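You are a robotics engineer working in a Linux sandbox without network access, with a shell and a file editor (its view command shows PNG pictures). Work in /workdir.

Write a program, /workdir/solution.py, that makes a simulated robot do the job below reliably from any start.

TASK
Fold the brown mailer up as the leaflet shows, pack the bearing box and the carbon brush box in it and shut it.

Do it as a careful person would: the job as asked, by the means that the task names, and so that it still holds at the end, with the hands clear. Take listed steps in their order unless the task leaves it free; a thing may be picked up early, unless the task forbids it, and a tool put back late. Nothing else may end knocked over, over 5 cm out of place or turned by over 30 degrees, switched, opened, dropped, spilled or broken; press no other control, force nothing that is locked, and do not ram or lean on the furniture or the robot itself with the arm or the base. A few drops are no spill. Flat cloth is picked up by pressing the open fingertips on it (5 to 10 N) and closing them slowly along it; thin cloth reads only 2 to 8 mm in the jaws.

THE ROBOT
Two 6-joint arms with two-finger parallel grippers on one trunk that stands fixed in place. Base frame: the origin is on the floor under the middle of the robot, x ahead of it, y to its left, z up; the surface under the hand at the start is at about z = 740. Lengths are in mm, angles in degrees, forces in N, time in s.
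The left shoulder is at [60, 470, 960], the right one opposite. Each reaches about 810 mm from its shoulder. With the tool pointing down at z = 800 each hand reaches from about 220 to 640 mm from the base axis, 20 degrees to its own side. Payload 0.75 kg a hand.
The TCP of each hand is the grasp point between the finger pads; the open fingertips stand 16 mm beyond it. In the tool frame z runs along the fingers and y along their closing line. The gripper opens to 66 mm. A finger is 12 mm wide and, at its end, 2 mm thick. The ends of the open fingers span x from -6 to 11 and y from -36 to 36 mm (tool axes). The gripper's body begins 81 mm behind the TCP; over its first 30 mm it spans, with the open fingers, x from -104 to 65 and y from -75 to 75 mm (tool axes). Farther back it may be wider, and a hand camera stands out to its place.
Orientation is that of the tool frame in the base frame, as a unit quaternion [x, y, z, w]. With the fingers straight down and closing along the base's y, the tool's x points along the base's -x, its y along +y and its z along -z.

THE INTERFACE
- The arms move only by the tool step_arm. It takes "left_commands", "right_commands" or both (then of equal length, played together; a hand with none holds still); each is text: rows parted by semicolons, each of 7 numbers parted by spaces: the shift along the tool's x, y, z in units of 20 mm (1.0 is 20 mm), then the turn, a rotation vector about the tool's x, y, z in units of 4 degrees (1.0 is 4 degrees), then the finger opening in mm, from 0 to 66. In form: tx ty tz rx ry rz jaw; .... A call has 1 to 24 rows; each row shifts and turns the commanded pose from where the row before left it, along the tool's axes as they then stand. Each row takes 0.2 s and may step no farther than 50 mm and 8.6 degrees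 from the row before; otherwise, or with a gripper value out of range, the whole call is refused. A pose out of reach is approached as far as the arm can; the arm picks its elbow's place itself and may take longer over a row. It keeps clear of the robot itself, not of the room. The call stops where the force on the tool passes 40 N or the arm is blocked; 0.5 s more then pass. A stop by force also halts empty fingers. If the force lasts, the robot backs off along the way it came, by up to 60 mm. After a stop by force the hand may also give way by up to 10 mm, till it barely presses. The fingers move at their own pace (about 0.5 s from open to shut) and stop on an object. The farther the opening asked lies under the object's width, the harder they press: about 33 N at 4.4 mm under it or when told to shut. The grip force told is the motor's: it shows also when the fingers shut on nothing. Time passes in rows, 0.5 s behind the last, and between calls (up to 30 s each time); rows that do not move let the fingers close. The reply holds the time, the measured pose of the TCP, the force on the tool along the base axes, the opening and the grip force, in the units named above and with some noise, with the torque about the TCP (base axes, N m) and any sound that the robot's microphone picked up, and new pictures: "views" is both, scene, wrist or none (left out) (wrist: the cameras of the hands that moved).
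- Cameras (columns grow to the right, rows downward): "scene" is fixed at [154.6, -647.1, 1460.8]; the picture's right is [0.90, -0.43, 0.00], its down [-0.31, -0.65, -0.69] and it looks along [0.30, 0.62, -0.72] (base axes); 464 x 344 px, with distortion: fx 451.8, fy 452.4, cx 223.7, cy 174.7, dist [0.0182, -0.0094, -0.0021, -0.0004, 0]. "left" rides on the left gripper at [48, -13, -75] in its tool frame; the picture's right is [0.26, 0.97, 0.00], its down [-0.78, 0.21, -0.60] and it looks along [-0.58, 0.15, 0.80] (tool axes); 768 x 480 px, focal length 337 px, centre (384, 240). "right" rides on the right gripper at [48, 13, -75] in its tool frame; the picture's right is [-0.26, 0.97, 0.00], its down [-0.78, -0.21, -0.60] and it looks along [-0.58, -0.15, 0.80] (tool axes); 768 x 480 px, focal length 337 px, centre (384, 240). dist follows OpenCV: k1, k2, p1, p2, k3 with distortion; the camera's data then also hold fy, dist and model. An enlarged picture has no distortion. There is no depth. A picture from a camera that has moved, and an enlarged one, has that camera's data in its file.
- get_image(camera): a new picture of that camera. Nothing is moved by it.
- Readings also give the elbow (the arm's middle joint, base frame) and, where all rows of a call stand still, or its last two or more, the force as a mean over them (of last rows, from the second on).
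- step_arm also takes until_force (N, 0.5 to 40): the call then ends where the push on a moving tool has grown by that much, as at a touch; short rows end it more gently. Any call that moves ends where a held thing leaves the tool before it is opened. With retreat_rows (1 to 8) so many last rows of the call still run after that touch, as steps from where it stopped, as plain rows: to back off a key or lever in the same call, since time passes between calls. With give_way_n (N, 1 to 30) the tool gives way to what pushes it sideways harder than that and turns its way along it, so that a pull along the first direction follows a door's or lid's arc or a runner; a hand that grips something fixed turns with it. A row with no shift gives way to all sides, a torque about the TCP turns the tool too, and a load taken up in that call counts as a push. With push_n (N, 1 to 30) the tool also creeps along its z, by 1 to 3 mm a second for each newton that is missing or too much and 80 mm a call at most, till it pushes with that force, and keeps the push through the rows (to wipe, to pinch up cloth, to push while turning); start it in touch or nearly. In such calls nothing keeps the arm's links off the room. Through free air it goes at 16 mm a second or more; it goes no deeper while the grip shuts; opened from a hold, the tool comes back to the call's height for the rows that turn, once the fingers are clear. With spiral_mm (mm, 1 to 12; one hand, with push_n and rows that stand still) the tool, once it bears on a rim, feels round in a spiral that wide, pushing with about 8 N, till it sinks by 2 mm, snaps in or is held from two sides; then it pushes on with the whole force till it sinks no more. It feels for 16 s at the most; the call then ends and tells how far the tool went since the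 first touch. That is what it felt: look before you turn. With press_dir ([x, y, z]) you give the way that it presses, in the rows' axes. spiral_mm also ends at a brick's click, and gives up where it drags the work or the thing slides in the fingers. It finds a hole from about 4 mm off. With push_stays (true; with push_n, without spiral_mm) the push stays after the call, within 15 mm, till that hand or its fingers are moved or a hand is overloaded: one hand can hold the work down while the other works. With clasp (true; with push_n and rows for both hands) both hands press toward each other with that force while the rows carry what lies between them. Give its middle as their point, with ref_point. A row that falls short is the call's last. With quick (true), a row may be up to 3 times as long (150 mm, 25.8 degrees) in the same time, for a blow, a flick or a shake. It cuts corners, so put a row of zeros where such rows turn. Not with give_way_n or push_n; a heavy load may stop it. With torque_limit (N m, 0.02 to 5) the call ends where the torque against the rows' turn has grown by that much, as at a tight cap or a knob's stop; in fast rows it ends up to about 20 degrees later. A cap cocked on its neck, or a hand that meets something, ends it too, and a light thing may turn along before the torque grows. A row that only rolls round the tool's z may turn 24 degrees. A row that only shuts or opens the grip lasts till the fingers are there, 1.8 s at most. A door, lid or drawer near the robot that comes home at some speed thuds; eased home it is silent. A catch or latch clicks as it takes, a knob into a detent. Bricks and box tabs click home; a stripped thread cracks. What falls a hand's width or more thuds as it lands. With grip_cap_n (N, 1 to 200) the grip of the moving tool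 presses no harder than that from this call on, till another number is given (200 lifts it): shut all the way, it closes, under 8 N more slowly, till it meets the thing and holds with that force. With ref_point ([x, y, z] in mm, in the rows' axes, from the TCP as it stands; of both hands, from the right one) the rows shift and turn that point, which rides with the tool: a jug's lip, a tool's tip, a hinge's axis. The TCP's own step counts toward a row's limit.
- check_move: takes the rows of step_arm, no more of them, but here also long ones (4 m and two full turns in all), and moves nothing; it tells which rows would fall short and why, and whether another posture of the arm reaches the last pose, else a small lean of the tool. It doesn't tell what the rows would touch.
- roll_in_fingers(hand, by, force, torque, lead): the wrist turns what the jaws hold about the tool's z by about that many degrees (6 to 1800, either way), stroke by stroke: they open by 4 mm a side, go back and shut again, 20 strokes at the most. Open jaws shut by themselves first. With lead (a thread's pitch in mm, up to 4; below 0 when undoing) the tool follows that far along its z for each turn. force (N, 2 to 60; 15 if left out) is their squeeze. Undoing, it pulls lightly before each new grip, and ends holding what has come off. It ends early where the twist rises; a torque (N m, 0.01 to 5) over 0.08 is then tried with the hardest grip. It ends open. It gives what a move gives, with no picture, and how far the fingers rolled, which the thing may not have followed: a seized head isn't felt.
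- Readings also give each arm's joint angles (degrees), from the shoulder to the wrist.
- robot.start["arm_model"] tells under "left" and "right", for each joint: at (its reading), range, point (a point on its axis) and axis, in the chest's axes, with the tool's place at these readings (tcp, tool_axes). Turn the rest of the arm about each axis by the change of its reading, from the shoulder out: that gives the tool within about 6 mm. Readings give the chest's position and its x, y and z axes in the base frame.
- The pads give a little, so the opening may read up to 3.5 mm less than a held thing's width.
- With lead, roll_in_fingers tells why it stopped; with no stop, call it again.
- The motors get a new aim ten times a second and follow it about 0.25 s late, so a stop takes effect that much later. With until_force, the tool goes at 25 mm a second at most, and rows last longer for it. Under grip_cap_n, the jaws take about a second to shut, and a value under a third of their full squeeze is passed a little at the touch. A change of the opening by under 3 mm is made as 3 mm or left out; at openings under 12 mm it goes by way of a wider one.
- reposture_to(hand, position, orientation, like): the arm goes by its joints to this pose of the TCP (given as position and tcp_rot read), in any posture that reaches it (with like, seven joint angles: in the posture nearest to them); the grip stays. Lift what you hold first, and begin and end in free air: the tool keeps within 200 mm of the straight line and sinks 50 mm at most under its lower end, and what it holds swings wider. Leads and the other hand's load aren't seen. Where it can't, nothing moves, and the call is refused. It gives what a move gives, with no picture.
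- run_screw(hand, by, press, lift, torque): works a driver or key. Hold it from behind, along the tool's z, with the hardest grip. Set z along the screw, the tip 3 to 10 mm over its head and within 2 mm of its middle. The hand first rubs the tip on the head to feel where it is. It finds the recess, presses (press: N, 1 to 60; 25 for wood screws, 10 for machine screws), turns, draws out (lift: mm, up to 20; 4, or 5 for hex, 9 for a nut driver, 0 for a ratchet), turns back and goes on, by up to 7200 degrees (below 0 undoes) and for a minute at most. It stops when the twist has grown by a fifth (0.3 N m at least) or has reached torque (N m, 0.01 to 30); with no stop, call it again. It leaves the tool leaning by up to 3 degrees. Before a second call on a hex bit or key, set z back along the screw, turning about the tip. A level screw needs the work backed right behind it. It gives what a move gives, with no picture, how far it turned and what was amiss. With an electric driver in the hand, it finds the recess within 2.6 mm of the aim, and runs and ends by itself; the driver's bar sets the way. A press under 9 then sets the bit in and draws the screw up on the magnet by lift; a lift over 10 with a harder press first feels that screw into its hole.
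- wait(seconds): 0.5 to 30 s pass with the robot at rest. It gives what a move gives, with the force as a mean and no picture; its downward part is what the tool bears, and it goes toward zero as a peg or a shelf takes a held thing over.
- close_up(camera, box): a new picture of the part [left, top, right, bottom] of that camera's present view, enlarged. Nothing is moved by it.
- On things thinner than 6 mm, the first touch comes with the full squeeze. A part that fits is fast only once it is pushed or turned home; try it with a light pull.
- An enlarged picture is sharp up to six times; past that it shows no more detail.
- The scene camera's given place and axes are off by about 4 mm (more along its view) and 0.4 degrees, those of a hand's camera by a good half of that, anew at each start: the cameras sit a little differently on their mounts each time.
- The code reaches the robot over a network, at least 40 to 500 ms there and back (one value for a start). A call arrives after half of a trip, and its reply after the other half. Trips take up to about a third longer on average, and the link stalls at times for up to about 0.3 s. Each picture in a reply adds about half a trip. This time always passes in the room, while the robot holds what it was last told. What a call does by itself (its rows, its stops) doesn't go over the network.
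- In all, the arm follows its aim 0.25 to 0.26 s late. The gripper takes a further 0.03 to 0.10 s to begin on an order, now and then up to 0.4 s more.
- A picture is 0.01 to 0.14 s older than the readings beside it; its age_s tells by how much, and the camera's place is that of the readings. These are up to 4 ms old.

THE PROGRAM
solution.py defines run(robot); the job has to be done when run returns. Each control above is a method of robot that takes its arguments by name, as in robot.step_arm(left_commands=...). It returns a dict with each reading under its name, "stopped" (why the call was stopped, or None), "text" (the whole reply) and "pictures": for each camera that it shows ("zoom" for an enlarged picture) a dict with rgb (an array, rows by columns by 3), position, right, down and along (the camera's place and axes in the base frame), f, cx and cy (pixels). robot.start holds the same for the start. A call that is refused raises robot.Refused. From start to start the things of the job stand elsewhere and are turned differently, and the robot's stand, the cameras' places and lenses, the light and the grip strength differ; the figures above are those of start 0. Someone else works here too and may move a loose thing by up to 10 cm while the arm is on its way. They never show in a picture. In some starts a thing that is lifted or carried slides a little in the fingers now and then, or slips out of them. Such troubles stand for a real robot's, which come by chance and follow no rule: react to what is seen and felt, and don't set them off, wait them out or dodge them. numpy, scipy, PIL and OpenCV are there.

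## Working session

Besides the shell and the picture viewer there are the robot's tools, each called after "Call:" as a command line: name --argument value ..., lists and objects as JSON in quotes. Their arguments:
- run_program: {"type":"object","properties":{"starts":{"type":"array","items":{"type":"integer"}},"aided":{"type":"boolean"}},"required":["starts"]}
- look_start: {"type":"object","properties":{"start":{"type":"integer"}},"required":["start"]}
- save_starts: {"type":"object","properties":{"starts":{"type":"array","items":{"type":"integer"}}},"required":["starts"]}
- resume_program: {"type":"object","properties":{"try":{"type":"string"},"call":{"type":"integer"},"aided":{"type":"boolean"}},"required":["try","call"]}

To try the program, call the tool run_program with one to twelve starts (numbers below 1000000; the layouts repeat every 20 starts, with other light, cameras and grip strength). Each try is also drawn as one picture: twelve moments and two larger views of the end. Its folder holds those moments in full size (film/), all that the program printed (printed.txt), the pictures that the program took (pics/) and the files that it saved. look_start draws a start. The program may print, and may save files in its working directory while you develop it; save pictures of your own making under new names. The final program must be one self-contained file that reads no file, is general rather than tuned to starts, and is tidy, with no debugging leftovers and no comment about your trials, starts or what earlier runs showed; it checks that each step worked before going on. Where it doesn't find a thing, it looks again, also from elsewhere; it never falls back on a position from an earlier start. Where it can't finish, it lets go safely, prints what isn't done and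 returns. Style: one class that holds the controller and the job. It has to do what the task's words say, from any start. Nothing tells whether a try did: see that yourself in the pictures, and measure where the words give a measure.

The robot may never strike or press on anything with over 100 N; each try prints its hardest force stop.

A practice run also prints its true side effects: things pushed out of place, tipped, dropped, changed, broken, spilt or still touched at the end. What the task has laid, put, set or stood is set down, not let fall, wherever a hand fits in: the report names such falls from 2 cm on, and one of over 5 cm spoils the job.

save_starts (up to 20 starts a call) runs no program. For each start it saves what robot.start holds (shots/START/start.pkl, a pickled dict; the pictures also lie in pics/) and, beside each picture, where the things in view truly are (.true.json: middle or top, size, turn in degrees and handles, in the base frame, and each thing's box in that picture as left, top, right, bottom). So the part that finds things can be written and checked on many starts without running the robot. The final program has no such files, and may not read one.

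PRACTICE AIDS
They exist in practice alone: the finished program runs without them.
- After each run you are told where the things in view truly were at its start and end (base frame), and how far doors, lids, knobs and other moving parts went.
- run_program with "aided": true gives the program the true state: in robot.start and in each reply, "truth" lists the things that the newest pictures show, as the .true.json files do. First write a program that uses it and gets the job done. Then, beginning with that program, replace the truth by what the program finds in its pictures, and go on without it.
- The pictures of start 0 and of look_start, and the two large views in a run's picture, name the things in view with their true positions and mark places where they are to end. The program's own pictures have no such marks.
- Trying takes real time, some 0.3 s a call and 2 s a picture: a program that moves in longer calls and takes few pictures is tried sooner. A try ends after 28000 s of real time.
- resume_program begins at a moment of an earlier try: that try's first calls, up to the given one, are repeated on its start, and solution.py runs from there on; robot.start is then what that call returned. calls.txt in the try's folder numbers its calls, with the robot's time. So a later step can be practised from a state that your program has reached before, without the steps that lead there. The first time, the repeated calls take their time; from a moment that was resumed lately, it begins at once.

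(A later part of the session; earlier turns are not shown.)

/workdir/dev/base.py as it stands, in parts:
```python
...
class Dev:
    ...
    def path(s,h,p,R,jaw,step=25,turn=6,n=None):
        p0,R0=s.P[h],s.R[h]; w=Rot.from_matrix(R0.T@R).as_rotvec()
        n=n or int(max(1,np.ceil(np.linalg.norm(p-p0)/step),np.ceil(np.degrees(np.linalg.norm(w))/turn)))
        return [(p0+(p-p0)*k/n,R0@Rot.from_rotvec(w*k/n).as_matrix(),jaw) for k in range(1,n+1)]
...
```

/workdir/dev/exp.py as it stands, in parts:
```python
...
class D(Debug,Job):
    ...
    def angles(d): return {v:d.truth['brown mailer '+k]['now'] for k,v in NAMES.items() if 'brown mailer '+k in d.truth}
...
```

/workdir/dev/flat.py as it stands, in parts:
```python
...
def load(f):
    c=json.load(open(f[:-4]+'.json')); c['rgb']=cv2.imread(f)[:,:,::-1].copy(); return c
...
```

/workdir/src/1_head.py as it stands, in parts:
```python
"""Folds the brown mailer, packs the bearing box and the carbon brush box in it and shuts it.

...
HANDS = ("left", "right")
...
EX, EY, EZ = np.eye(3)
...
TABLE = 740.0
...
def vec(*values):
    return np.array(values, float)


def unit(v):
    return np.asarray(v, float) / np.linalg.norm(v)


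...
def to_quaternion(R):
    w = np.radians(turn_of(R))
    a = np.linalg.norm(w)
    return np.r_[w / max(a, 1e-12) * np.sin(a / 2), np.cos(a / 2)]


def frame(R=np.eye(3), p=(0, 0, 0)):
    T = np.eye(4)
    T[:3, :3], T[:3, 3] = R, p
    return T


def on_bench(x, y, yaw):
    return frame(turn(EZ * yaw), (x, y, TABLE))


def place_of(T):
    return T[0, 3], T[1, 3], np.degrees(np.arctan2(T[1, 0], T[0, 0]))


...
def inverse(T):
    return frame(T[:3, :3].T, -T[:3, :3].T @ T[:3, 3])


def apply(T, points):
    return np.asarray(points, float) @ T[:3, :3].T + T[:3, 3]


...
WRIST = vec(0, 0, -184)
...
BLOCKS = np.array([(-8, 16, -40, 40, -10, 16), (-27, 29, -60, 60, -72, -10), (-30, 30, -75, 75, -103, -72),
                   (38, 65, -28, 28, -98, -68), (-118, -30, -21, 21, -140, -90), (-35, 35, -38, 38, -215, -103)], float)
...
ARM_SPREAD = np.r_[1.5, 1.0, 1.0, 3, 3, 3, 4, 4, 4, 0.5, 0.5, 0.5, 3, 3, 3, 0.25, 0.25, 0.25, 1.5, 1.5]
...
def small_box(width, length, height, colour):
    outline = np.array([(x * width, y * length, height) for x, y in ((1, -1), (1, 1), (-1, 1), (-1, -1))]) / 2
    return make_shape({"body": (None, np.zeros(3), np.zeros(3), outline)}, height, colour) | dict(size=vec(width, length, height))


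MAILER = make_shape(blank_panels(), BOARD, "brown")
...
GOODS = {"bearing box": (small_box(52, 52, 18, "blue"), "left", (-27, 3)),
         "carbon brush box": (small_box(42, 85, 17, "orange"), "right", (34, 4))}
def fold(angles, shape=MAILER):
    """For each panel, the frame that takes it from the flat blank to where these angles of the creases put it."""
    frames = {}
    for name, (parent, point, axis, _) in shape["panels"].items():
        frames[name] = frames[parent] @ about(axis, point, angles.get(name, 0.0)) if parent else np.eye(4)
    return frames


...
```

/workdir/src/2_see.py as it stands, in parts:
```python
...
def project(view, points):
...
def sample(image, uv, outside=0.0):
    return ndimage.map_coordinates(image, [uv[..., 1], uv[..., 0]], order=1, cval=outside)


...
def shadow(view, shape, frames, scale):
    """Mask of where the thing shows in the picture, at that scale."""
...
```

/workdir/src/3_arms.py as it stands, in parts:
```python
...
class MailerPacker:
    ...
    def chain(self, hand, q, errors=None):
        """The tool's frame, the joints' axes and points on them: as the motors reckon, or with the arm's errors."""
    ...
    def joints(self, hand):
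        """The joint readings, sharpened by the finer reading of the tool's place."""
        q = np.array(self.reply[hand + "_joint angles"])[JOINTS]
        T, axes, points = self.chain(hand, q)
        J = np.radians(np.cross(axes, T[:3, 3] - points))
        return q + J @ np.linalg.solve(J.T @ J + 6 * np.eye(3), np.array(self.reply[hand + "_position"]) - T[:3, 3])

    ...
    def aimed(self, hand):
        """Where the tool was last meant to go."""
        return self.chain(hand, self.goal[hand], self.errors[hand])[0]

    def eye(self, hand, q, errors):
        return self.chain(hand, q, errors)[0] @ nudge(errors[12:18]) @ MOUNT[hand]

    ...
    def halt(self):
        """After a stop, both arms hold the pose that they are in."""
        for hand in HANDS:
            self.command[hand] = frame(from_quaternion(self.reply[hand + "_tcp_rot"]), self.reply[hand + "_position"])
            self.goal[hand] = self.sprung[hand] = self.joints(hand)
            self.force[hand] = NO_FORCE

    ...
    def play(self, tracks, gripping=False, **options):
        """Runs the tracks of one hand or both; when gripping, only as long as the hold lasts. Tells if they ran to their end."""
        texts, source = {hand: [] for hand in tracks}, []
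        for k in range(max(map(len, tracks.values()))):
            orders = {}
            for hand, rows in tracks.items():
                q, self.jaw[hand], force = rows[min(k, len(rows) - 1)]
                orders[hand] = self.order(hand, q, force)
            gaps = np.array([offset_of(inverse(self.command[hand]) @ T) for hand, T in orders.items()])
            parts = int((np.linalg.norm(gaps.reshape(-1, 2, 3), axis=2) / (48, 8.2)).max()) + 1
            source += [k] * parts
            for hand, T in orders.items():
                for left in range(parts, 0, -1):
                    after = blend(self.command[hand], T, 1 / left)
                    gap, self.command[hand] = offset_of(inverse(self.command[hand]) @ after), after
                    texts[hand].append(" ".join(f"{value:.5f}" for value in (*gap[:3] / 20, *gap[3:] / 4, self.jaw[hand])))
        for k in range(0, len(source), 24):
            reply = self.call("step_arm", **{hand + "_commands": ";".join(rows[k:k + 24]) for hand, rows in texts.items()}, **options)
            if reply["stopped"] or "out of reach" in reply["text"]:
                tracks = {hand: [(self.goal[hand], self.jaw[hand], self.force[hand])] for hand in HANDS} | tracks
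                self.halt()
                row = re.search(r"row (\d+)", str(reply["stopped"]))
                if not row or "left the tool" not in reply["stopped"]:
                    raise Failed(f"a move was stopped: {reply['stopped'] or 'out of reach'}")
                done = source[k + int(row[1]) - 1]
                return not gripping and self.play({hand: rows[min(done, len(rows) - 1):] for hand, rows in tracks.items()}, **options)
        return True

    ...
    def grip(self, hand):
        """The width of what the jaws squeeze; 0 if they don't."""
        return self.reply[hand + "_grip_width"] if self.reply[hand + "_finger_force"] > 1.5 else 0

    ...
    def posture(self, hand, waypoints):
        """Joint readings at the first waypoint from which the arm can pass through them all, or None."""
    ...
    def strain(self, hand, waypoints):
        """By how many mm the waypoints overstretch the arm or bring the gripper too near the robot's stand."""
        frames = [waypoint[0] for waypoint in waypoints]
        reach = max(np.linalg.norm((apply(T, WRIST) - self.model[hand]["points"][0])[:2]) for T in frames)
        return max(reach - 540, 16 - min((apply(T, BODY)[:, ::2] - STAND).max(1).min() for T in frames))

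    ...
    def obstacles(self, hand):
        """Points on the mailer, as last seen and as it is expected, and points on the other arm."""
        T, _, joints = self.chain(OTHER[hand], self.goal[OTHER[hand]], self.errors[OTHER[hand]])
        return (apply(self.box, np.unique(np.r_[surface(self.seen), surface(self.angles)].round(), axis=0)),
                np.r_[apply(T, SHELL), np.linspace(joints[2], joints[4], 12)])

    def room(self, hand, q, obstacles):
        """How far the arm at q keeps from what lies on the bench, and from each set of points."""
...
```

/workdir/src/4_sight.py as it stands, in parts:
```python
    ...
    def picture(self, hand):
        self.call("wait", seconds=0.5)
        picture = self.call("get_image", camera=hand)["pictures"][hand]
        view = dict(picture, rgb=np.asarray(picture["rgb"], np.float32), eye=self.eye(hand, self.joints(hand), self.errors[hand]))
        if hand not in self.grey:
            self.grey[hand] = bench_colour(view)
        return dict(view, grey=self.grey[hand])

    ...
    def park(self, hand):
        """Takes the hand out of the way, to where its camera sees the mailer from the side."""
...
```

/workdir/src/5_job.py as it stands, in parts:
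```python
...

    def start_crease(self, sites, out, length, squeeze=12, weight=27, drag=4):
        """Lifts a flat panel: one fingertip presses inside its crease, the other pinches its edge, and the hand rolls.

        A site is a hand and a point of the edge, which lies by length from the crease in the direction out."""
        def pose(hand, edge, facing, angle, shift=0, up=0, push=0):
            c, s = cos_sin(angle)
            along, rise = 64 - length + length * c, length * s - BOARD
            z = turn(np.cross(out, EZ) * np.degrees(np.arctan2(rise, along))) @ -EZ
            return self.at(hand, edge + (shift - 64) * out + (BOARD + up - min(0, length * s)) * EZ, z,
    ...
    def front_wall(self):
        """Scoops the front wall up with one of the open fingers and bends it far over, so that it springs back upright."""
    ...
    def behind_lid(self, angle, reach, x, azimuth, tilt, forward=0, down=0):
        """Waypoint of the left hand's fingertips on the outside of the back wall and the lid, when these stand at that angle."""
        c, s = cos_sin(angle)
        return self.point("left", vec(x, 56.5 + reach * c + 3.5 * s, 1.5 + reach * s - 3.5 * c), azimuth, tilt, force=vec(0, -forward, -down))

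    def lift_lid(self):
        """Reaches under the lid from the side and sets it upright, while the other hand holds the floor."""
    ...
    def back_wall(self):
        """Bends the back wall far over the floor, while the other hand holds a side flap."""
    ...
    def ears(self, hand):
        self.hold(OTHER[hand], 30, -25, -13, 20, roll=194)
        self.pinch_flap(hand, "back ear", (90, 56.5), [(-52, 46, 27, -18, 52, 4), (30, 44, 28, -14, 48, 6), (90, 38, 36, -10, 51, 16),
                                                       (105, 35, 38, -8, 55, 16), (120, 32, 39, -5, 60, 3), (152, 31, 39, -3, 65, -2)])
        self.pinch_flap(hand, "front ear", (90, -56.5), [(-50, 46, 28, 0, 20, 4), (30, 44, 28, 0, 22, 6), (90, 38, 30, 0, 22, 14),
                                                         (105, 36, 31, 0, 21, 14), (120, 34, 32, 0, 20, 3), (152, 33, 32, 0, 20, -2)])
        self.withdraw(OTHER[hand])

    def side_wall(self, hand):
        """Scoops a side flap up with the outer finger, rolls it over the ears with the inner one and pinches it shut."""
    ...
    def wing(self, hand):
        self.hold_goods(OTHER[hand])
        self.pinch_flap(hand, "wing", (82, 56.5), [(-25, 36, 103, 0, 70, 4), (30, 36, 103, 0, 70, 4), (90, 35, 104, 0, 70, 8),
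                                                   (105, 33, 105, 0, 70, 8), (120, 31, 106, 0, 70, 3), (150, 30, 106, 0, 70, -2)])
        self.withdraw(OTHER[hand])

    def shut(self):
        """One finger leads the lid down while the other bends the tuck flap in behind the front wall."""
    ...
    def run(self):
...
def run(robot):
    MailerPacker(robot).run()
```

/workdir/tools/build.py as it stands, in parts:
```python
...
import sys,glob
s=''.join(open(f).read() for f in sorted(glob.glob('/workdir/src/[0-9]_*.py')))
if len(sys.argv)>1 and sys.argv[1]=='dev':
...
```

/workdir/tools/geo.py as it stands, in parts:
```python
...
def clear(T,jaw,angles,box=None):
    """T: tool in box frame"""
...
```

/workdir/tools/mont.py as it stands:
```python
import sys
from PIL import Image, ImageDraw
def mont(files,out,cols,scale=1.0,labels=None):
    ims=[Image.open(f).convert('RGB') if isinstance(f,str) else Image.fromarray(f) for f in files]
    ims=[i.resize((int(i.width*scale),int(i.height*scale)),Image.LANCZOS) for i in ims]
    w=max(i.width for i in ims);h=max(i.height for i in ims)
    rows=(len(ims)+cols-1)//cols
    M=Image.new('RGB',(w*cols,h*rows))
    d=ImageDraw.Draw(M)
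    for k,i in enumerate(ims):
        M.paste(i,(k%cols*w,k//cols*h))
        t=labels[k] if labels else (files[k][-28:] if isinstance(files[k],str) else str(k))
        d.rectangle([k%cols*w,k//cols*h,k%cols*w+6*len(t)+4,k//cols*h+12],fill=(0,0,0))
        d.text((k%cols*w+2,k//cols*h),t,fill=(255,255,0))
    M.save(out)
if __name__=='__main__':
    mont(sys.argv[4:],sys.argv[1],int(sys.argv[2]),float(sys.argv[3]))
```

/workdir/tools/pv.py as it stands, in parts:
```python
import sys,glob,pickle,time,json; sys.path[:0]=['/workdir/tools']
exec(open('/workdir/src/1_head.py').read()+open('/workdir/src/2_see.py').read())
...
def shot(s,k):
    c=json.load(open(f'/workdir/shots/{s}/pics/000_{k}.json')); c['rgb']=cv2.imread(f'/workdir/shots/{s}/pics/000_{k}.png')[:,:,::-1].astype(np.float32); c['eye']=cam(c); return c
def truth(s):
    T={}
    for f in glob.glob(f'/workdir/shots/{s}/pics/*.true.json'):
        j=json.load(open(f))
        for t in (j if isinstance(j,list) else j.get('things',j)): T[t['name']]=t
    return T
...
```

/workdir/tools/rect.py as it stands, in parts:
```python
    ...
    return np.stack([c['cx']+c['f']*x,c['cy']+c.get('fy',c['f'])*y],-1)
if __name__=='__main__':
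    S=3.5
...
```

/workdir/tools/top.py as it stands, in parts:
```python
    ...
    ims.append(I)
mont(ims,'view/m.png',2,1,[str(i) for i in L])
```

```bash
cd /workdir; cat > tools/dry2.py <<'E'
"""dry2.py layouts... : runs src with a fake robot that does as told and renders plain pictures"""
import sys,glob,pickle,time,json,os
sys.path[:0]=['/workdir/tools']
exec(''.join(open(f).read() for f in sorted(glob.glob('/workdir/src/[0-9]_*.py'))))
from scipy.spatial import cKDTree
np.set_printoptions(suppress=True,precision=1,linewidth=200)
def truth(s):
    T={}
    for f in glob.glob(f'/workdir/shots/{s}/pics/*.true.json'):
        j=json.load(open(f))
        for t in (j if isinstance(j,list) else j.get('things',j)): T[t['name']]=t
    return T
DENSE=np.array([(x,y,z) for b in BLOCKS[1:] for x in np.linspace(*b[:2],6) for y in np.linspace(*b[2:4],7) for z in np.linspace(*b[4:],5)]+[(5,0,16),(5,0,0)])
class Fake:
    class Refused(Exception): pass
    def __init__(s,n):
        s.start=pickle.load(open(f'/workdir/shots/{n}/start.pkl','rb')); T=truth(n); t=T['brown mailer']; s.rng=np.random.default_rng(n)
        s.box=on_bench(*t['centre'][:2],t['yaw']); s.angles={}; s.t=0; s.calls=0; s.pics=0
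        s.goods={k:on_bench(*T[k]['centre'][:2],T[k]['yaw']+90) for k in GOODS}
        s.err={h:ARM_SPREAD*s.rng.normal(size=20)*.7 for h in HANDS}; s.held=None
    def reply(s):
        c=s.c; r=dict(stopped=None,text=''); s.calls+=1
        for h in HANDS:
            T=c.chain(h,c.goal[h])[0]; j=c.jaw[h]
            w=j+4 if j>20 and j<66 else j
            if j==25: w=34
            if j==0 and s.held: w=GOODS[s.held][0]['size'][0]
            r.update({h+'_position':T[:3,3],h+'_tcp_rot':to_quaternion(T[:3,:3]),h+'_joint angles':np.insert(c.goal[h],2,0),h+'_force':-c.force[h],h+'_grip_width':w,h+'_finger_force':8})
        return r
    def step_arm(s,**a):
        for h in HANDS:
            if h+'_commands' in a:
                R=np.array([r.split() for r in a[h+'_commands'].split(';')],float); assert len(R)<=24 and np.linalg.norm(R[:,:3],axis=1).max()<2.5 and np.linalg.norm(R[:,3:6],axis=1).max()<2.15 and 0<=R[:,6].min() and R[:,6].max()<=66,R
        s.t+=.2*len(R)+.8; return s.reply()
    def reposture_to(s,**a): json.dumps(a); s.t+=3.5; return s.reply()
    def wait(s,seconds): s.t+=seconds+.3; return s.reply()
    def get_image(s,camera):
        s.pics+=1; s.t+=.4; c=s.c; v=dict(f=337,cx=384,cy=240,eye=c.eye(camera,c.goal[camera],s.err[camera]),rgb=np.full((480,768,3),140,np.float32))
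        def put(shape,F,col):
            m=cv2.resize(shadow(v,shape,F,2).astype(np.float32),(768,480),interpolation=cv2.INTER_AREA)[...,None]; v['rgb']=v['rgb']*(1-m)+m*np.float32(col)
        put(MAILER,s.box@np.array(list(fold(s.angles).values())),(170,140,105))
        for k,T in s.goods.items():
            w,l,h=GOODS[k][0]['size']; put(GOODS[k][0],T[None],(50,80,170) if k[0]=='b' else (220,120,50)); put(small_box(w-14,l-14,.1,''),(T@frame(p=h*EZ))[None],(200,200,200))
        return dict(stopped=None,text='',pictures={camera:dict(f=337,cx=384,cy=240,rgb=v['rgb'].astype(np.uint8))})
POSES=[]
class Dry(MailerPacker):
    worst={}; quiet=False
    def arm(s,h):
        T,_,J=s.chain(h,s.goal[h],s.errors[h]); f=unit(J[4]-J[2]); a=unit(np.cross(f,EZ)); b=np.cross(f,a)
        return np.r_[apply(T,DENSE),[J[4]-f*t+38*(a*np.cos(k)+b*np.sin(k)) for t in range(0,240,30) for k in np.arange(0,6.28,.78)]]
    def order(s,h,q,f):
        t=time.process_time(); w=s.worst
        w['q5']=min(w.get('q5',99),abs(q[4])); w['strain']=max(w.get('strain',-99),s.strain(h,[(s.chain(h,q,s.errors[h])[0],)])); s.spent+=time.process_time()-t
        return super().order(h,q,f)
    def call(s,name,**a):
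        t=time.process_time(); w=s.worst
        if name!='get_image': w['apart']=min(w.get('apart',999),cKDTree(s.arm('left')).query(s.arm('right'))[0].min())
        if name=='step_arm':
            for h in HANDS:
                if h+'_commands' in a and s.aimed(h)[2,3]<900: POSES.append((s.op,h,s.goal[h]))
        r=super().call(name,**a); s.spent+=time.process_time()-t; return r
    def swing(s,h,q):
        t=time.process_time(); ob=s.obstacles(h); m=np.min([s.room(h,v,ob) for v in np.linspace(s.goal[h],q,12)[1:-1]],0); s.worst['swing']=min(s.worst.get('swing',99),m[1:].min()); s.spent+=time.process_time()-t
        super().swing(h,q)
    def carry(s,name,target):
        s.robot.held=name; super().carry(name,target); s.robot.held=None; s.robot.goods[name]=s.to_true(target); s.note+=f' {name[:4]}->{np.array(place_of(target)).round()}'
    def to_true(s,T): return on_bench(*place_of(s.W@T))@frame(p=EZ*(T[2,3]-TABLE))
    def calibrate(s):
        super().calibrate(); s.W=s.robot.box@inverse(s.box)
    def lock_side(s,h): super().lock_side(h); s.clicks+=2
    def attempt(s,action,worked=()):
        s.op=getattr(action,'func',action).__name__; s.worst.clear(); s.note=''; t0=s.robot.t
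        def act():
            action()
            if s.op=='start_crease': s.robot.angles.update({n:23 for n in worked})
            else: s.robot.angles.update({n:a for n,a in s.angles.items() if a!=s.seen[n]})
            if s.op in('drag','shift'): s.robot.box=s.to_true(s.box)
        super().attempt(act,worked)
        bad={n:round(a-s.robot.angles.get(n,0)) for n,a in s.angles.items() if abs(a-s.robot.angles.get(n,0))>4}
        w={k:int(v) for k,v in s.worst.items()}
        if not s.quiet or w.get('q5',99)<10 or w.get('strain',0)>12 or w.get('apart',99)<15 or w.get('swing',99)<10 or bad or s.note or s.op=='drag':
            print(f' {s.op} {list(worked)[:1]} {s.robot.t-t0:.0f}s',w,np.array(place_of(s.box)).round(),bad or '',s.note)
if __name__=='__main__':
    for n in sys.argv[1:]:
        r=Fake(int(n)); c=r.c=Dry(r); c.spent=0; c.quiet=len(sys.argv)>2; t=time.process_time(); print('layout',n,np.array(place_of(r.box)).round()); c.run()
        print(f' sim {r.t:.0f}s calls {r.calls} pics {r.pics} cpu {time.process_time()-t-c.spent:.0f}')
    pickle.dump(POSES,open('/tmp/poses.pkl','wb'))
E
export OMP_NUM_THREADS=1 OPENBLAS_NUM_THREADS=1; time python3 tools/dry2.py 17
```

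```text
layout 17 [345.  23. -87.]
 calibrate [] 78s {'swing': 65, 'q5': 29, 'strain': 18, 'apart': 135} [349.  23. -87.]  
 start_crease ['back'] 43s {'swing': 99, 'q5': 38, 'strain': -26, 'apart': 206} [349.  23. -87.]  
 make_room [] 38s {'swing': 99, 'q5': 24, 'strain': -58, 'apart': 438} [349.  23. -87.]   bear->[410. 353. -90.]
 make_room [] 12s {'swing': 99, 'q5': 64, 'strain': -82, 'apart': 438} [349.  23. -87.]  
 make_room [] 12s {'swing': 99, 'q5': 53, 'strain': -82, 'apart': 450} [349.  23. -87.]  
 drag [] 25s {'swing': 82, 'q5': 26, 'strain': -71, 'apart': 246} [390.  23. -78.]  
 start_crease ['left inner'] 43s {'swing': 99, 'q5': 39, 'strain': -1, 'apart': 214} [390.  23. -78.]  
 start_crease ['right inner'] 42s {'swing': 99, 'q5': 48, 'strain': 37, 'apart': 220} [390.  23. -78.]  
 start_crease ['front'] 42s {'swing': 99, 'q5': 51, 'strain': -3, 'apart': 212} [390.  23. -78.]  
 front_wall ['front'] 58s {'swing': 57, 'q5': 26, 'strain': -1, 'apart': 15} [390.  23. -78.]  
 lift_lid ['back'] 52s {'swing': 39, 'q5': 32, 'strain': 8, 'apart': 78} [390.  23. -78.]  
 back_wall ['back'] 58s {'swing': 40, 'q5': 31, 'strain': 8, 'apart': 85} [390.  23. -78.]  
 shift [] 25s {'swing': 28, 'q5': 52, 'strain': -51, 'apart': 145} [385.  23. -88.]  
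 ears ['left front ear'] 84s {'swing': 17, 'q5': 28, 'strain': -16, 'apart': 35} [385.  23. -88.] {'left front ear': -45} 
 ears ['left front ear'] 84s {'swing': 17, 'q5': 28, 'strain': -16, 'apart': 35} [385.  23. -88.] {'left front ear': -45} 
 ears ['left front ear'] 84s {'swing': 17, 'q5': 28, 'strain': -16, 'apart': 35} [385.  23. -88.] {'left front ear': -45} 
 ears ['left front ear'] 84s {'swing': 17, 'q5': 28, 'strain': -16, 'apart': 35} [385.  23. -88.] {'left front ear': -40} 
Stopped, as bending the left front ear and the left back ear didn't work. Not done: turning the ears in, rolling the side walls over, packing the two boxes, shutting the lid.
 sim 863s calls 427 pics 68 cpu 11
real	0m18.154s
user	0m16.282s
sys	0m0.553s
```

```bash
cd /workdir; cat > tools/strain.py <<'E'
import sys; sys.argv=['x']; __name__='lib'
exec(open('/workdir/tools/dry2.py').read())
def trial(op,x,y,yaw,angles):
    r=Fake(17); c=r.c=Dry(r); c.spent=0; c.op=''; c.box=c.site=on_bench(x,y,yaw); c.angles.update(angles); c.seen=dict(c.angles)
    for h in HANDS: c.park(h)
    c.check_unmoved=lambda h:None; c.worst.clear()
    try: op(c)
    except Failed as e: return '   FAIL    '
    w=c.worst; return f"{w['strain']:3.0f}/{w['q5']:3.0f}/{w['apart']:3.0f}"
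A0=dict(back=24); A1=dict(back=24,front=24,**{'left inner':24,'right inner':24}); A2=A1|dict(front=88); A3=A2|dict(back=88); A4=A3|{f'{h} {e} ear':88 for h in HANDS for e in('front','back')}
A5=A4|{f'{h} {e}':90 for h in HANDS for e in('outer','top','inner')}
OPS=dict(lcrease=(lambda c:c.start_crease([('left',vec(207.4,0,0))],EX,56,8,25,2),A0),rcrease=(lambda c:c.start_crease([('right',vec(207.4,0,0))],EX,56,8,25,2),A0),
 fcrease=(lambda c:c.start_crease(list(product(HANDS,[vec(60,-111.4,0)])),-EY,55),A0),front=(lambda c:c.front_wall(),A1),lift=(lambda c:c.lift_lid(),A2),back=(lambda c:c.back_wall(),A2|dict(back=45)),
 lears=(lambda c:c.ears('left'),A3),rears=(lambda c:c.ears('right'),A3),lside=(lambda c:c.side_wall('left'),A4),rside=(lambda c:c.side_wall('right'),A4),
 tuck=(lambda c:c.tuck(),A5),rwing=(lambda c:c.wing('right'),A5),lwing=(lambda c:c.wing('left'),A5),shut=(lambda c:c.shut(),A5))
def table(ops,poses):
    print('strain/q5/apart   ',*[f'{o:>11}' for o in ops])
    for p in poses: print(f'{str(p):19}',*[trial(OPS[o][0],*p,OPS[o][1]) for o in ops])
E
python3 - <<'E'
exec(open('/workdir/tools/strain.py').read())
table(['lcrease','rcrease','fcrease','front','lift','back'],[(390,y,-78) for y in(-50,-25,0,25,50)]+[(380,-10,-78),(400,-10,-78),(390,-10,-73),(390,-10,-84),(350,0,-90),(350,-30,-90)])
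table(['lears','rears','lside','rside','tuck','rwing','lwing','shut'],[(385,y,-88) for y in(-50,-25,0,25,50)]+[(374,0,-88),(396,0,-88),(385,0,-83),(385,0,-93)])
E
```

```text
strain/q5/apart        lcrease     rcrease     fcrease       front        lift        back
(390, -50, -78)        FAIL     -21/ 43/217  20/ 39/237  -2/ 20/ 16    FAIL        FAIL    
(390, -25, -78)        FAIL      -1/ 45/218  31/ 54/213  -2/ 22/ 16    FAIL        FAIL    
(390, 0, -78)        17/ 36/214  19/ 47/220  13/ 51/213  -2/ 25/ 16    FAIL        FAIL    
(390, 25, -78)       -4/ 34/214    FAIL      -4/ 47/213  -2/ 27/ 16   8/ 33/ 78   8/ 26/ 86
(390, 50, -78)      -23/ 32/214    FAIL     -12/ 44/213  -2/ 30/ 16   1/ 34/ 78   1/ 26/ 86
(380, -10, -78)      19/ 36/214   5/ 45/218  13/ 51/213   8/ 23/ 16  10/ 30/ 78  10/ 27/ 86
(400, -10, -78)        FAIL      17/ 47/221  27/ 53/213 -12/ 24/ 16    FAIL        FAIL    
(390, -10, -73)      25/ 36/212  12/ 49/219    FAIL      -9/ 24/ 16 -11/ 35/ 78 -11/ 25/ 86
(390, -10, -84)      25/ 39/217  10/ 43/218  31/ 50/223   4/ 24/ 16    FAIL        FAIL    
(350, 0, -90)        -5/ 37/217  -5/ 37/217  10/ 45/232  36/ 23/ 16    FAIL        FAIL    
(350, -30, -90)      21/ 39/219 -30/ 34/215  10/ 41/232  36/ 20/ 16    FAIL        FAIL    
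strain/q5/apart          lears       rears       lside       rside        tuck       rwing       lwing        shut
(385, -50, -88)     -17/ 27/ 35 -27/ 25/ 35  -8/ 27/  2 -33/ 34/  2   3/ 56/ 42   3/ 56/ 30 -14/ 38/ 30 -18/ 24/ 23
(385, -25, -88)     -17/ 26/ 35 -27/ 26/ 35 -28/ 29/  2 -53/ 32/  2 -12/ 51/ 42 -12/ 51/ 30 -14/ 41/ 30 -16/ 27/ 23
(385, 0, -88)       -17/ 25/ 35 -27/ 27/ 35 -43/ 31/  2 -45/ 30/  2 -12/ 47/ 42 -12/ 47/ 30 -14/ 45/ 30   1/ 30/ 23
(385, 25, -88)      -17/ 24/ 35 -27/ 27/ 35 -43/ 32/  2 -25/ 27/  2 -12/ 44/ 42 -12/ 44/ 30 -14/ 48/ 30  19/ 33/ 23
(385, 50, -88)      -17/ 23/ 35 -27/ 25/ 35 -31/ 31/  2  -5/ 25/  2 -12/ 40/ 42 -12/ 40/ 30  -1/ 53/ 30  37/ 36/ 23
(374, 0, -88)        -6/ 24/ 35 -16/ 26/ 35 -34/ 30/  2 -48/ 28/  2  -2/ 47/ 42  -2/ 47/ 30  -3/ 44/ 30  -7/ 30/ 23
(396, 0, -88)       -28/ 26/ 35 -38/ 28/ 35 -41/ 32/  2 -38/ 31/  2 -23/ 47/ 42 -23/ 47/ 30 -25/ 45/ 30   9/ 30/ 23
(385, 0, -83)        -3/ 22/ 35 -38/ 28/ 35 -34/ 29/  2 -41/ 28/  2  -8/ 51/ 42  -8/ 51/ 30 -16/ 41/ 30  10/ 25/ 23
(385, 0, -93)       -29/ 28/ 35 -14/ 24/ 35 -44/ 29/  2 -39/ 31/  2 -14/ 44/ 42 -14/ 44/ 30 -11/ 48/ 30  -9/ 34/ 23
```

```bash
cd /workdir; python3 - <<'E'
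exec(open('tools/pv.py').read())
ims=[]
for s in (18,8,2,10,3,14,13,6):
    v=shot(s,'scene'); g=np.stack(np.meshgrid(np.arange(700,179,-2),np.arange(560,-561,-2),740,indexing='ij'),-1)[:,:,0]
    uv=project(v,g); I=np.stack([sample(v['rgb'][...,k],uv) for k in range(3)],-1).astype(np.uint8).copy()
    for y in (-300,-200,0,200,300): cv2.line(I,((560-y)//2,0),((560-y)//2,8),(255,0,0),1); cv2.putText(I,str(y),((560-y)//2-12,20),0,.35,(255,0,0))
    ims.append(I)
mont(ims,'view/m.png',2,1.2,[str(s) for s in (18,8,2,10,3,14,13,6)])
E
```

```text
(no output)
```

View /workdir/view/m.png

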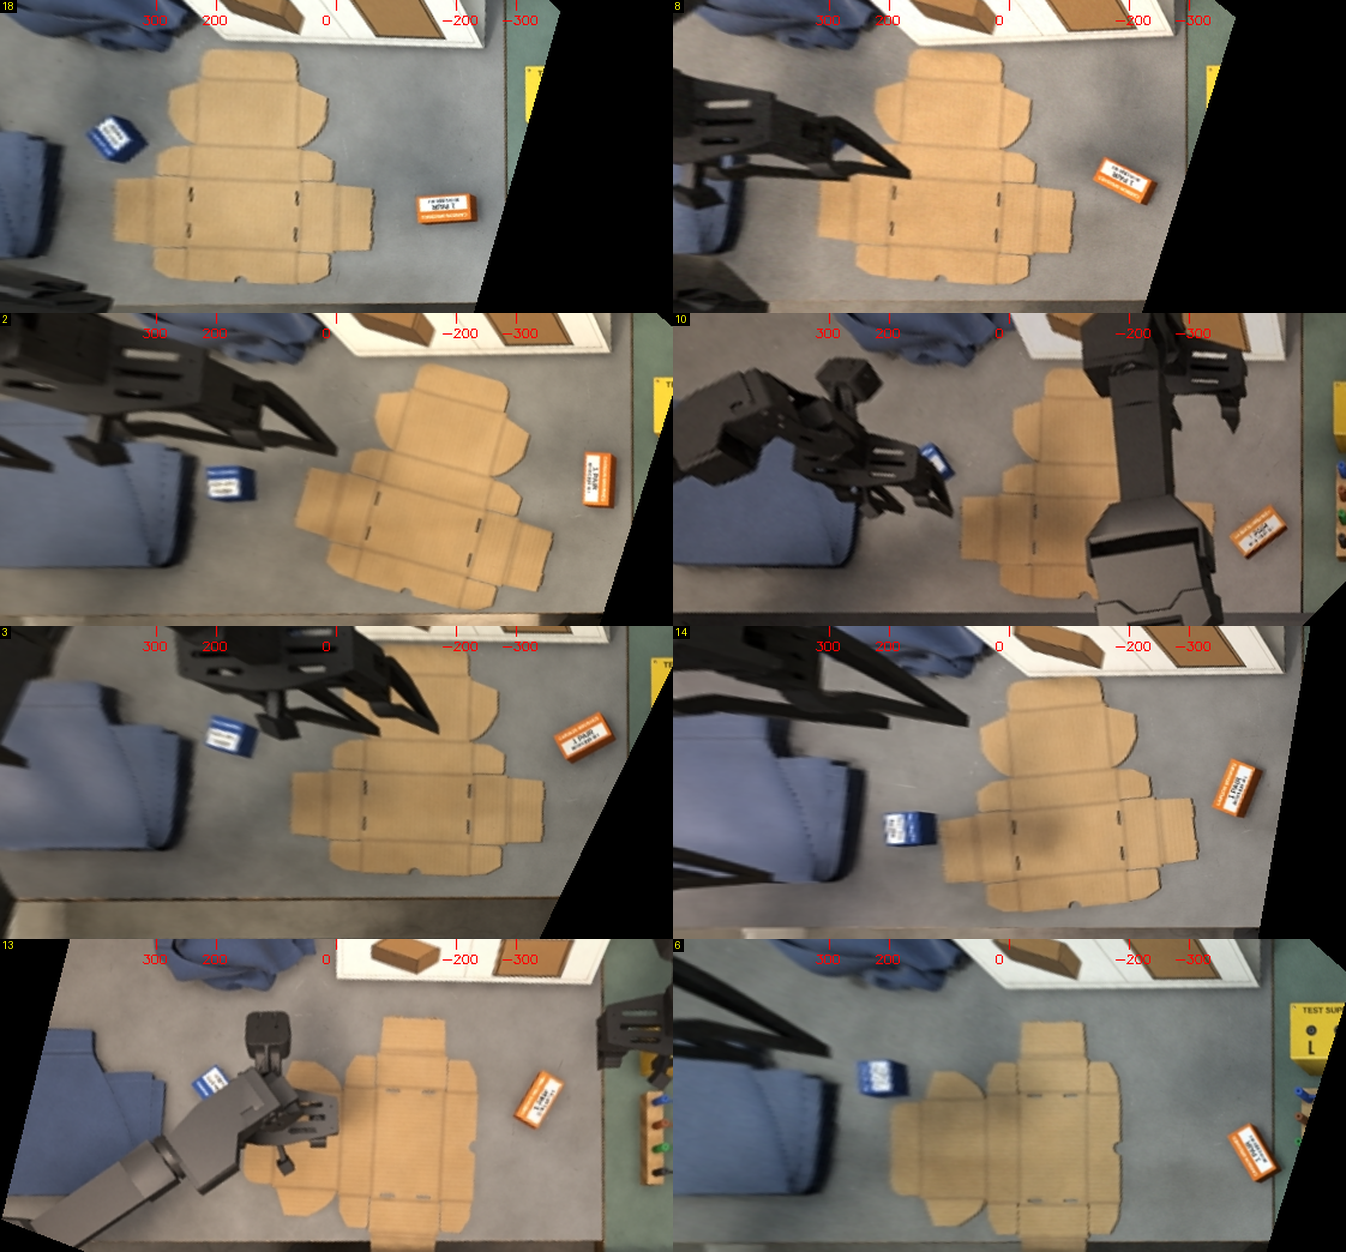

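```bash
cd /workdir; export OMP_NUM_THREADS=1 OPENBLAS_NUM_THREADS=1; python3 - <<'E'
exec(open('/workdir/tools/strain.py').read())
r=Fake(17); c=r.c=Dry(r); c.spent=0
keys = [(40, 150, 190, 10, 50),(6, 115, 165, 10, 50), (6, 115, 119, 10, 50), (20, 115, 116, 18, 62), (35, 112, 100, 28, 76), (55, 105, 70, 30, 80),
                (75, 80, 45, 30, 76), (88, 60, 40, 30, 70), (60, 70, 50, 30, 74), (36, 85, 66, 28, 76), (33, 122, 72, 28, 76),(33, 122, 175, 28, 76),(100, 70, 46, 30, 62),(122, 60, 34, 22, 48),(151,47,24,0,30),(65, 65, 200, 25, 55)]
for p in (390,10,-78),(390,-50,-78):
  c.box=on_bench(*p)
  for k in keys:
    w=c.behind_lid(*k); q=c.posture('left',[w]); S=apply(inverse(c.box)@w[0],DENSE); lo=S[S[:,2]<30]
    print(k,q,round(c.strain('left',[w])),apply(w[0],WRIST),(lo.min(0).round(),lo.max(0).round()) if len(lo) else '')
E
```

```text
(40, 150, 190, 10, 50) [   9.5   36.6   92.    61.5   58.6 -116.3] -76 [515.1 381.9 967.6] 
(6, 115, 165, 10, 50) [  12.5   48.8   88.4   68.2   53.  -124.6] -68 [518.  356.9 882.4] (array([-283.,  116.,    8.]), array([-165.,  241.,   28.]))
(6, 115, 119, 10, 50) [  17.4   51.6   81.9   68.1   51.1 -118.7] -46 [527.5 311.9 882.4] (array([-237.,  116.,    8.]), array([-119.,  241.,   28.]))
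(20, 115, 116, 18, 62) [  14.4   55.    76.8   73.1   65.8 -126.1] -34 [546.2 331.2 875.9] (array([-228.,  119.,   24.]), array([-130.,  233.,   29.]))
(35, 112, 100, 28, 76) [  14.3   62.6   65.4   77.8   82.7 -127.5] -10 [569.3 324.4 856.1] (array([-211.,  171.,   25.]), array([-172.,  227.,   29.]))
(55, 105, 70, 30, 80) [  18.4   60.6   68.1   82.4   83.4 -128.3] -15 [553.  289.8 865.2] 
(75, 80, 45, 30, 76) [  23.5   56.5   75.6   83.    76.6 -130.6] -33 [519.1 254.2 871.1] 
(88, 60, 40, 30, 70) [  26.    54.1   79.6   80.4   70.6 -130.8] -43 [500.  239.1 874.4] 
(60, 70, 50, 30, 74) [  22.4   59.3   71.8   80.5   76.3 -129.4] -24 [531.1 260.1 860.3] (array([-161.,  119.,   26.]), array([-120.,  175.,   30.]))
(36, 85, 66, 28, 76) [  18.7   64.    65.8   80.8   79.  -128.7] -13 [554.  286.4 841.9] (array([-190.,  146.,   11.]), array([-134.,  211.,   28.]))
(33, 122, 72, 28, 76) [  16.4   66.8   55.7   78.3   82.2 -121.7] 12 [585.4 299.2 858.2] (array([-176.,  181.,   27.]), array([-144.,  234.,   29.]))
(33, 122, 175, 28, 76) [   6.2   59.2   72.8   73.1   87.7 -132.9] -31 [564.  400.  858.2] (array([-279.,  181.,   27.]), array([-247.,  234.,   29.]))
(100, 70, 46, 30, 62) [  28.    47.3   85.3   74.4   64.5 -126.6] -56 [481.  230.6 909.4] 
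(122, 60, 34, 22, 48) [  35.2   41.1   91.8   67.8   46.5 -114.2] -73 [435.2 192.1 931.8] 
(151, 47, 24, 0, 30) [ 46.   39.2  92.1  35.5  27.1 -60.9] -72 [381.8 130.6 943.1] (array([-24.,  17.,  27.]), array([-24.,  17.,  27.]))
(65, 65, 200, 25, 55) [  10.6   37.9  103.1   64.6   64.9 -136.1] -120 [469.9 380.6 917.7] 
(40, 150, 190, 10, 50) [  16.7   38.7   88.    63.    54.5 -111. ] -61 [515.1 321.9 967.6] 
(6, 115, 165, 10, 50) [  19.4   51.    83.3   69.6   49.5 -119. ] -50 [518.  296.9 882.4] (array([-283.,  116.,    8.]), array([-165.,  241.,   28.]))
(6, 115, 119, 10, 50) [  23.8   54.9   74.8   67.7   48.2 -111.5] -24 [527.5 251.9 882.4] (array([-237.,  116.,    8.]), array([-119.,  241.,   28.]))
(20, 115, 116, 18, 62) [  20.8   57.9   70.2   74.9   62.1 -120.8] -15 [546.2 271.2 875.9] (array([-228.,  119.,   24.]), array([-130.,  233.,   29.]))
(35, 112, 100, 28, 76) [  20.4   66.2   57.6   80.6   78.7 -122.3] 9 [569.3 264.4 856.1] (array([-211.,  171.,   25.]), array([-172.,  227.,   29.]))
(55, 105, 70, 30, 80) [  24.4   64.7   58.9   85.    79.2 -122.6] 8 [553.  229.8 865.2] 
(75, 80, 45, 30, 76) [  29.4   61.    65.5   85.1   72.6 -124.4] -4 [519.1 194.2 871.1] 
(88, 60, 40, 30, 70) [  31.9   58.8   69.3   81.8   67.1 -123.9] -13 [500.  179.1 874.4] 
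(60, 70, 50, 30, 74) [  28.2   63.9   61.5   82.4   72.6 -122.8] 3 [531.1 200.1 860.3] (array([-161.,  119.,   26.]), array([-120.,  175.,   30.]))
(36, 85, 66, 28, 76) None 11 [554.  226.4 841.9] (array([-190.,  146.,   11.]), array([-134.,  211.,   28.]))
(33, 122, 72, 28, 76) None 34 [585.4 239.2 858.2] (array([-176.,  181.,   27.]), array([-144.,  234.,   29.]))
(33, 122, 175, 28, 76) [  12.8   60.8   69.1   77.1   83.5 -129.6] -20 [564.  340.  858.2] (array([-279.,  181.,   27.]), array([-247.,  234.,   29.]))
(100, 70, 46, 30, 62) [  33.9   52.1   75.    74.9   61.5 -119.2] -23 [481.  170.6 909.4] 
(122, 60, 34, 22, 48) [  40.9   46.7   80.2   64.3   45.  -104.1] -35 [435.2 132.1 931.8] 
(151, 47, 24, 0, 30) [ 50.7  46.1  77.9  26.   31.4 -46.7] -27 [381.8  70.6 943.1] (array([-24.,  17.,  27.]), array([-24.,  17.,  27.]))
(65, 65, 200, 25, 55) [  18.4   39.7   99.1   68.5   61.1 -131.6] -104 [469.9 320.6 917.7] 
```

```bash
cd /workdir; export OMP_NUM_THREADS=1 OPENBLAS_NUM_THREADS=1; python3 - <<'E'
exec(open('tools/pv.py').read())
T=truth(2); print([ (n,t.get('centre') or t.get('top'),t.get('size')) for n,t in T.items() if 'mailer' not in n])
ims=[];L=(19,17,1,12,4,15,5,11,7,0,16,9)
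for s in L:
    v=shot(s,'scene'); g=np.stack(np.meshgrid(np.arange(700,179,-2),np.arange(560,-561,-2),740,indexing='ij'),-1)[:,:,0]
    uv=project(v,g); I=np.stack([sample(v['rgb'][...,k],uv) for k in range(3)],-1).astype(np.uint8).copy()
    for y in (-400,-300,-200,0,200,300,400): cv2.line(I,((560-y)//2,0),((560-y)//2,260),(255,0,0),1); cv2.putText(I,str(y),((560-y)//2-12,20),0,.35,(255,255,0))
    ims.append(I)
mont(ims,'view/m.png',3,.85,[str(s) for s in L])
E
python3 - <<'E'
exec(open('/workdir/tools/strain.py').read())
table(['lcrease','rcrease'],[(x,y,-90) for x in(350,365,380) for y in(0,-15,-30,-45)]+[(365,-15,-84),(365,-15,-96)])
table(['fcrease','front','lift','back'],[(390,y,-78) for y in(15,30,45)]+[(380,30,-78),(400,30,-78),(390,30,-73),(390,30,-84),(400,20,-83)])
E
```

```text
[('bearing box', [415.0, 164.0, 749.0], [52.0, 52.0, 18.0]), ('carbon brush box', [417.0, -440.0, 748.0], [85.0, 42.0, 17.0])]
strain/q5/apart        lcrease     rcrease
(350, 0, -90)        -5/ 37/217  -5/ 37/217
(350, -15, -90)       8/ 38/218 -18/ 35/216
(350, -30, -90)      21/ 39/219 -30/ 34/215
(350, -45, -90)        FAIL     -37/ 34/214
(365, 0, -90)         3/ 38/217   3/ 38/217
(365, -15, -90)      16/ 39/218  -9/ 37/216
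(365, -30, -90)      29/ 41/219 -21/ 36/215
(365, -45, -90)        FAIL     -34/ 35/214
(380, 0, -90)        12/ 40/218  12/ 40/217
(380, -15, -90)      24/ 41/219  -1/ 39/216
(380, -30, -90)        FAIL     -13/ 37/216
(380, -45, -90)        FAIL     -25/ 36/215
(365, -15, -84)      15/ 37/217  -9/ 40/216
(365, -15, -96)      16/ 42/218 -10/ 35/215
strain/q5/apart        fcrease       front        lift        back
(390, 15, -78)        2/ 48/213  -2/ 26/ 16  11/ 32/ 78  11/ 27/ 86
(390, 30, -78)       -8/ 46/213  -2/ 28/ 16   7/ 33/ 78   7/ 26/ 86
(390, 45, -78)      -12/ 44/213  -2/ 30/ 16   3/ 34/ 78   3/ 26/ 86
(380, 30, -78)       -3/ 46/213   8/ 27/ 16  -3/ 32/ 78  -3/ 25/ 86
(400, 30, -78)       -0/ 47/213 -12/ 29/ 16    FAIL        FAIL    
(390, 30, -73)         FAIL      -9/ 28/ 16 -23/ 37/ 78 -23/ 23/ 86
(390, 30, -84)        3/ 45/223   4/ 28/ 16    FAIL        FAIL    
(400, 20, -83)       15/ 47/222  -7/ 28/ 16    FAIL        FAIL    
```

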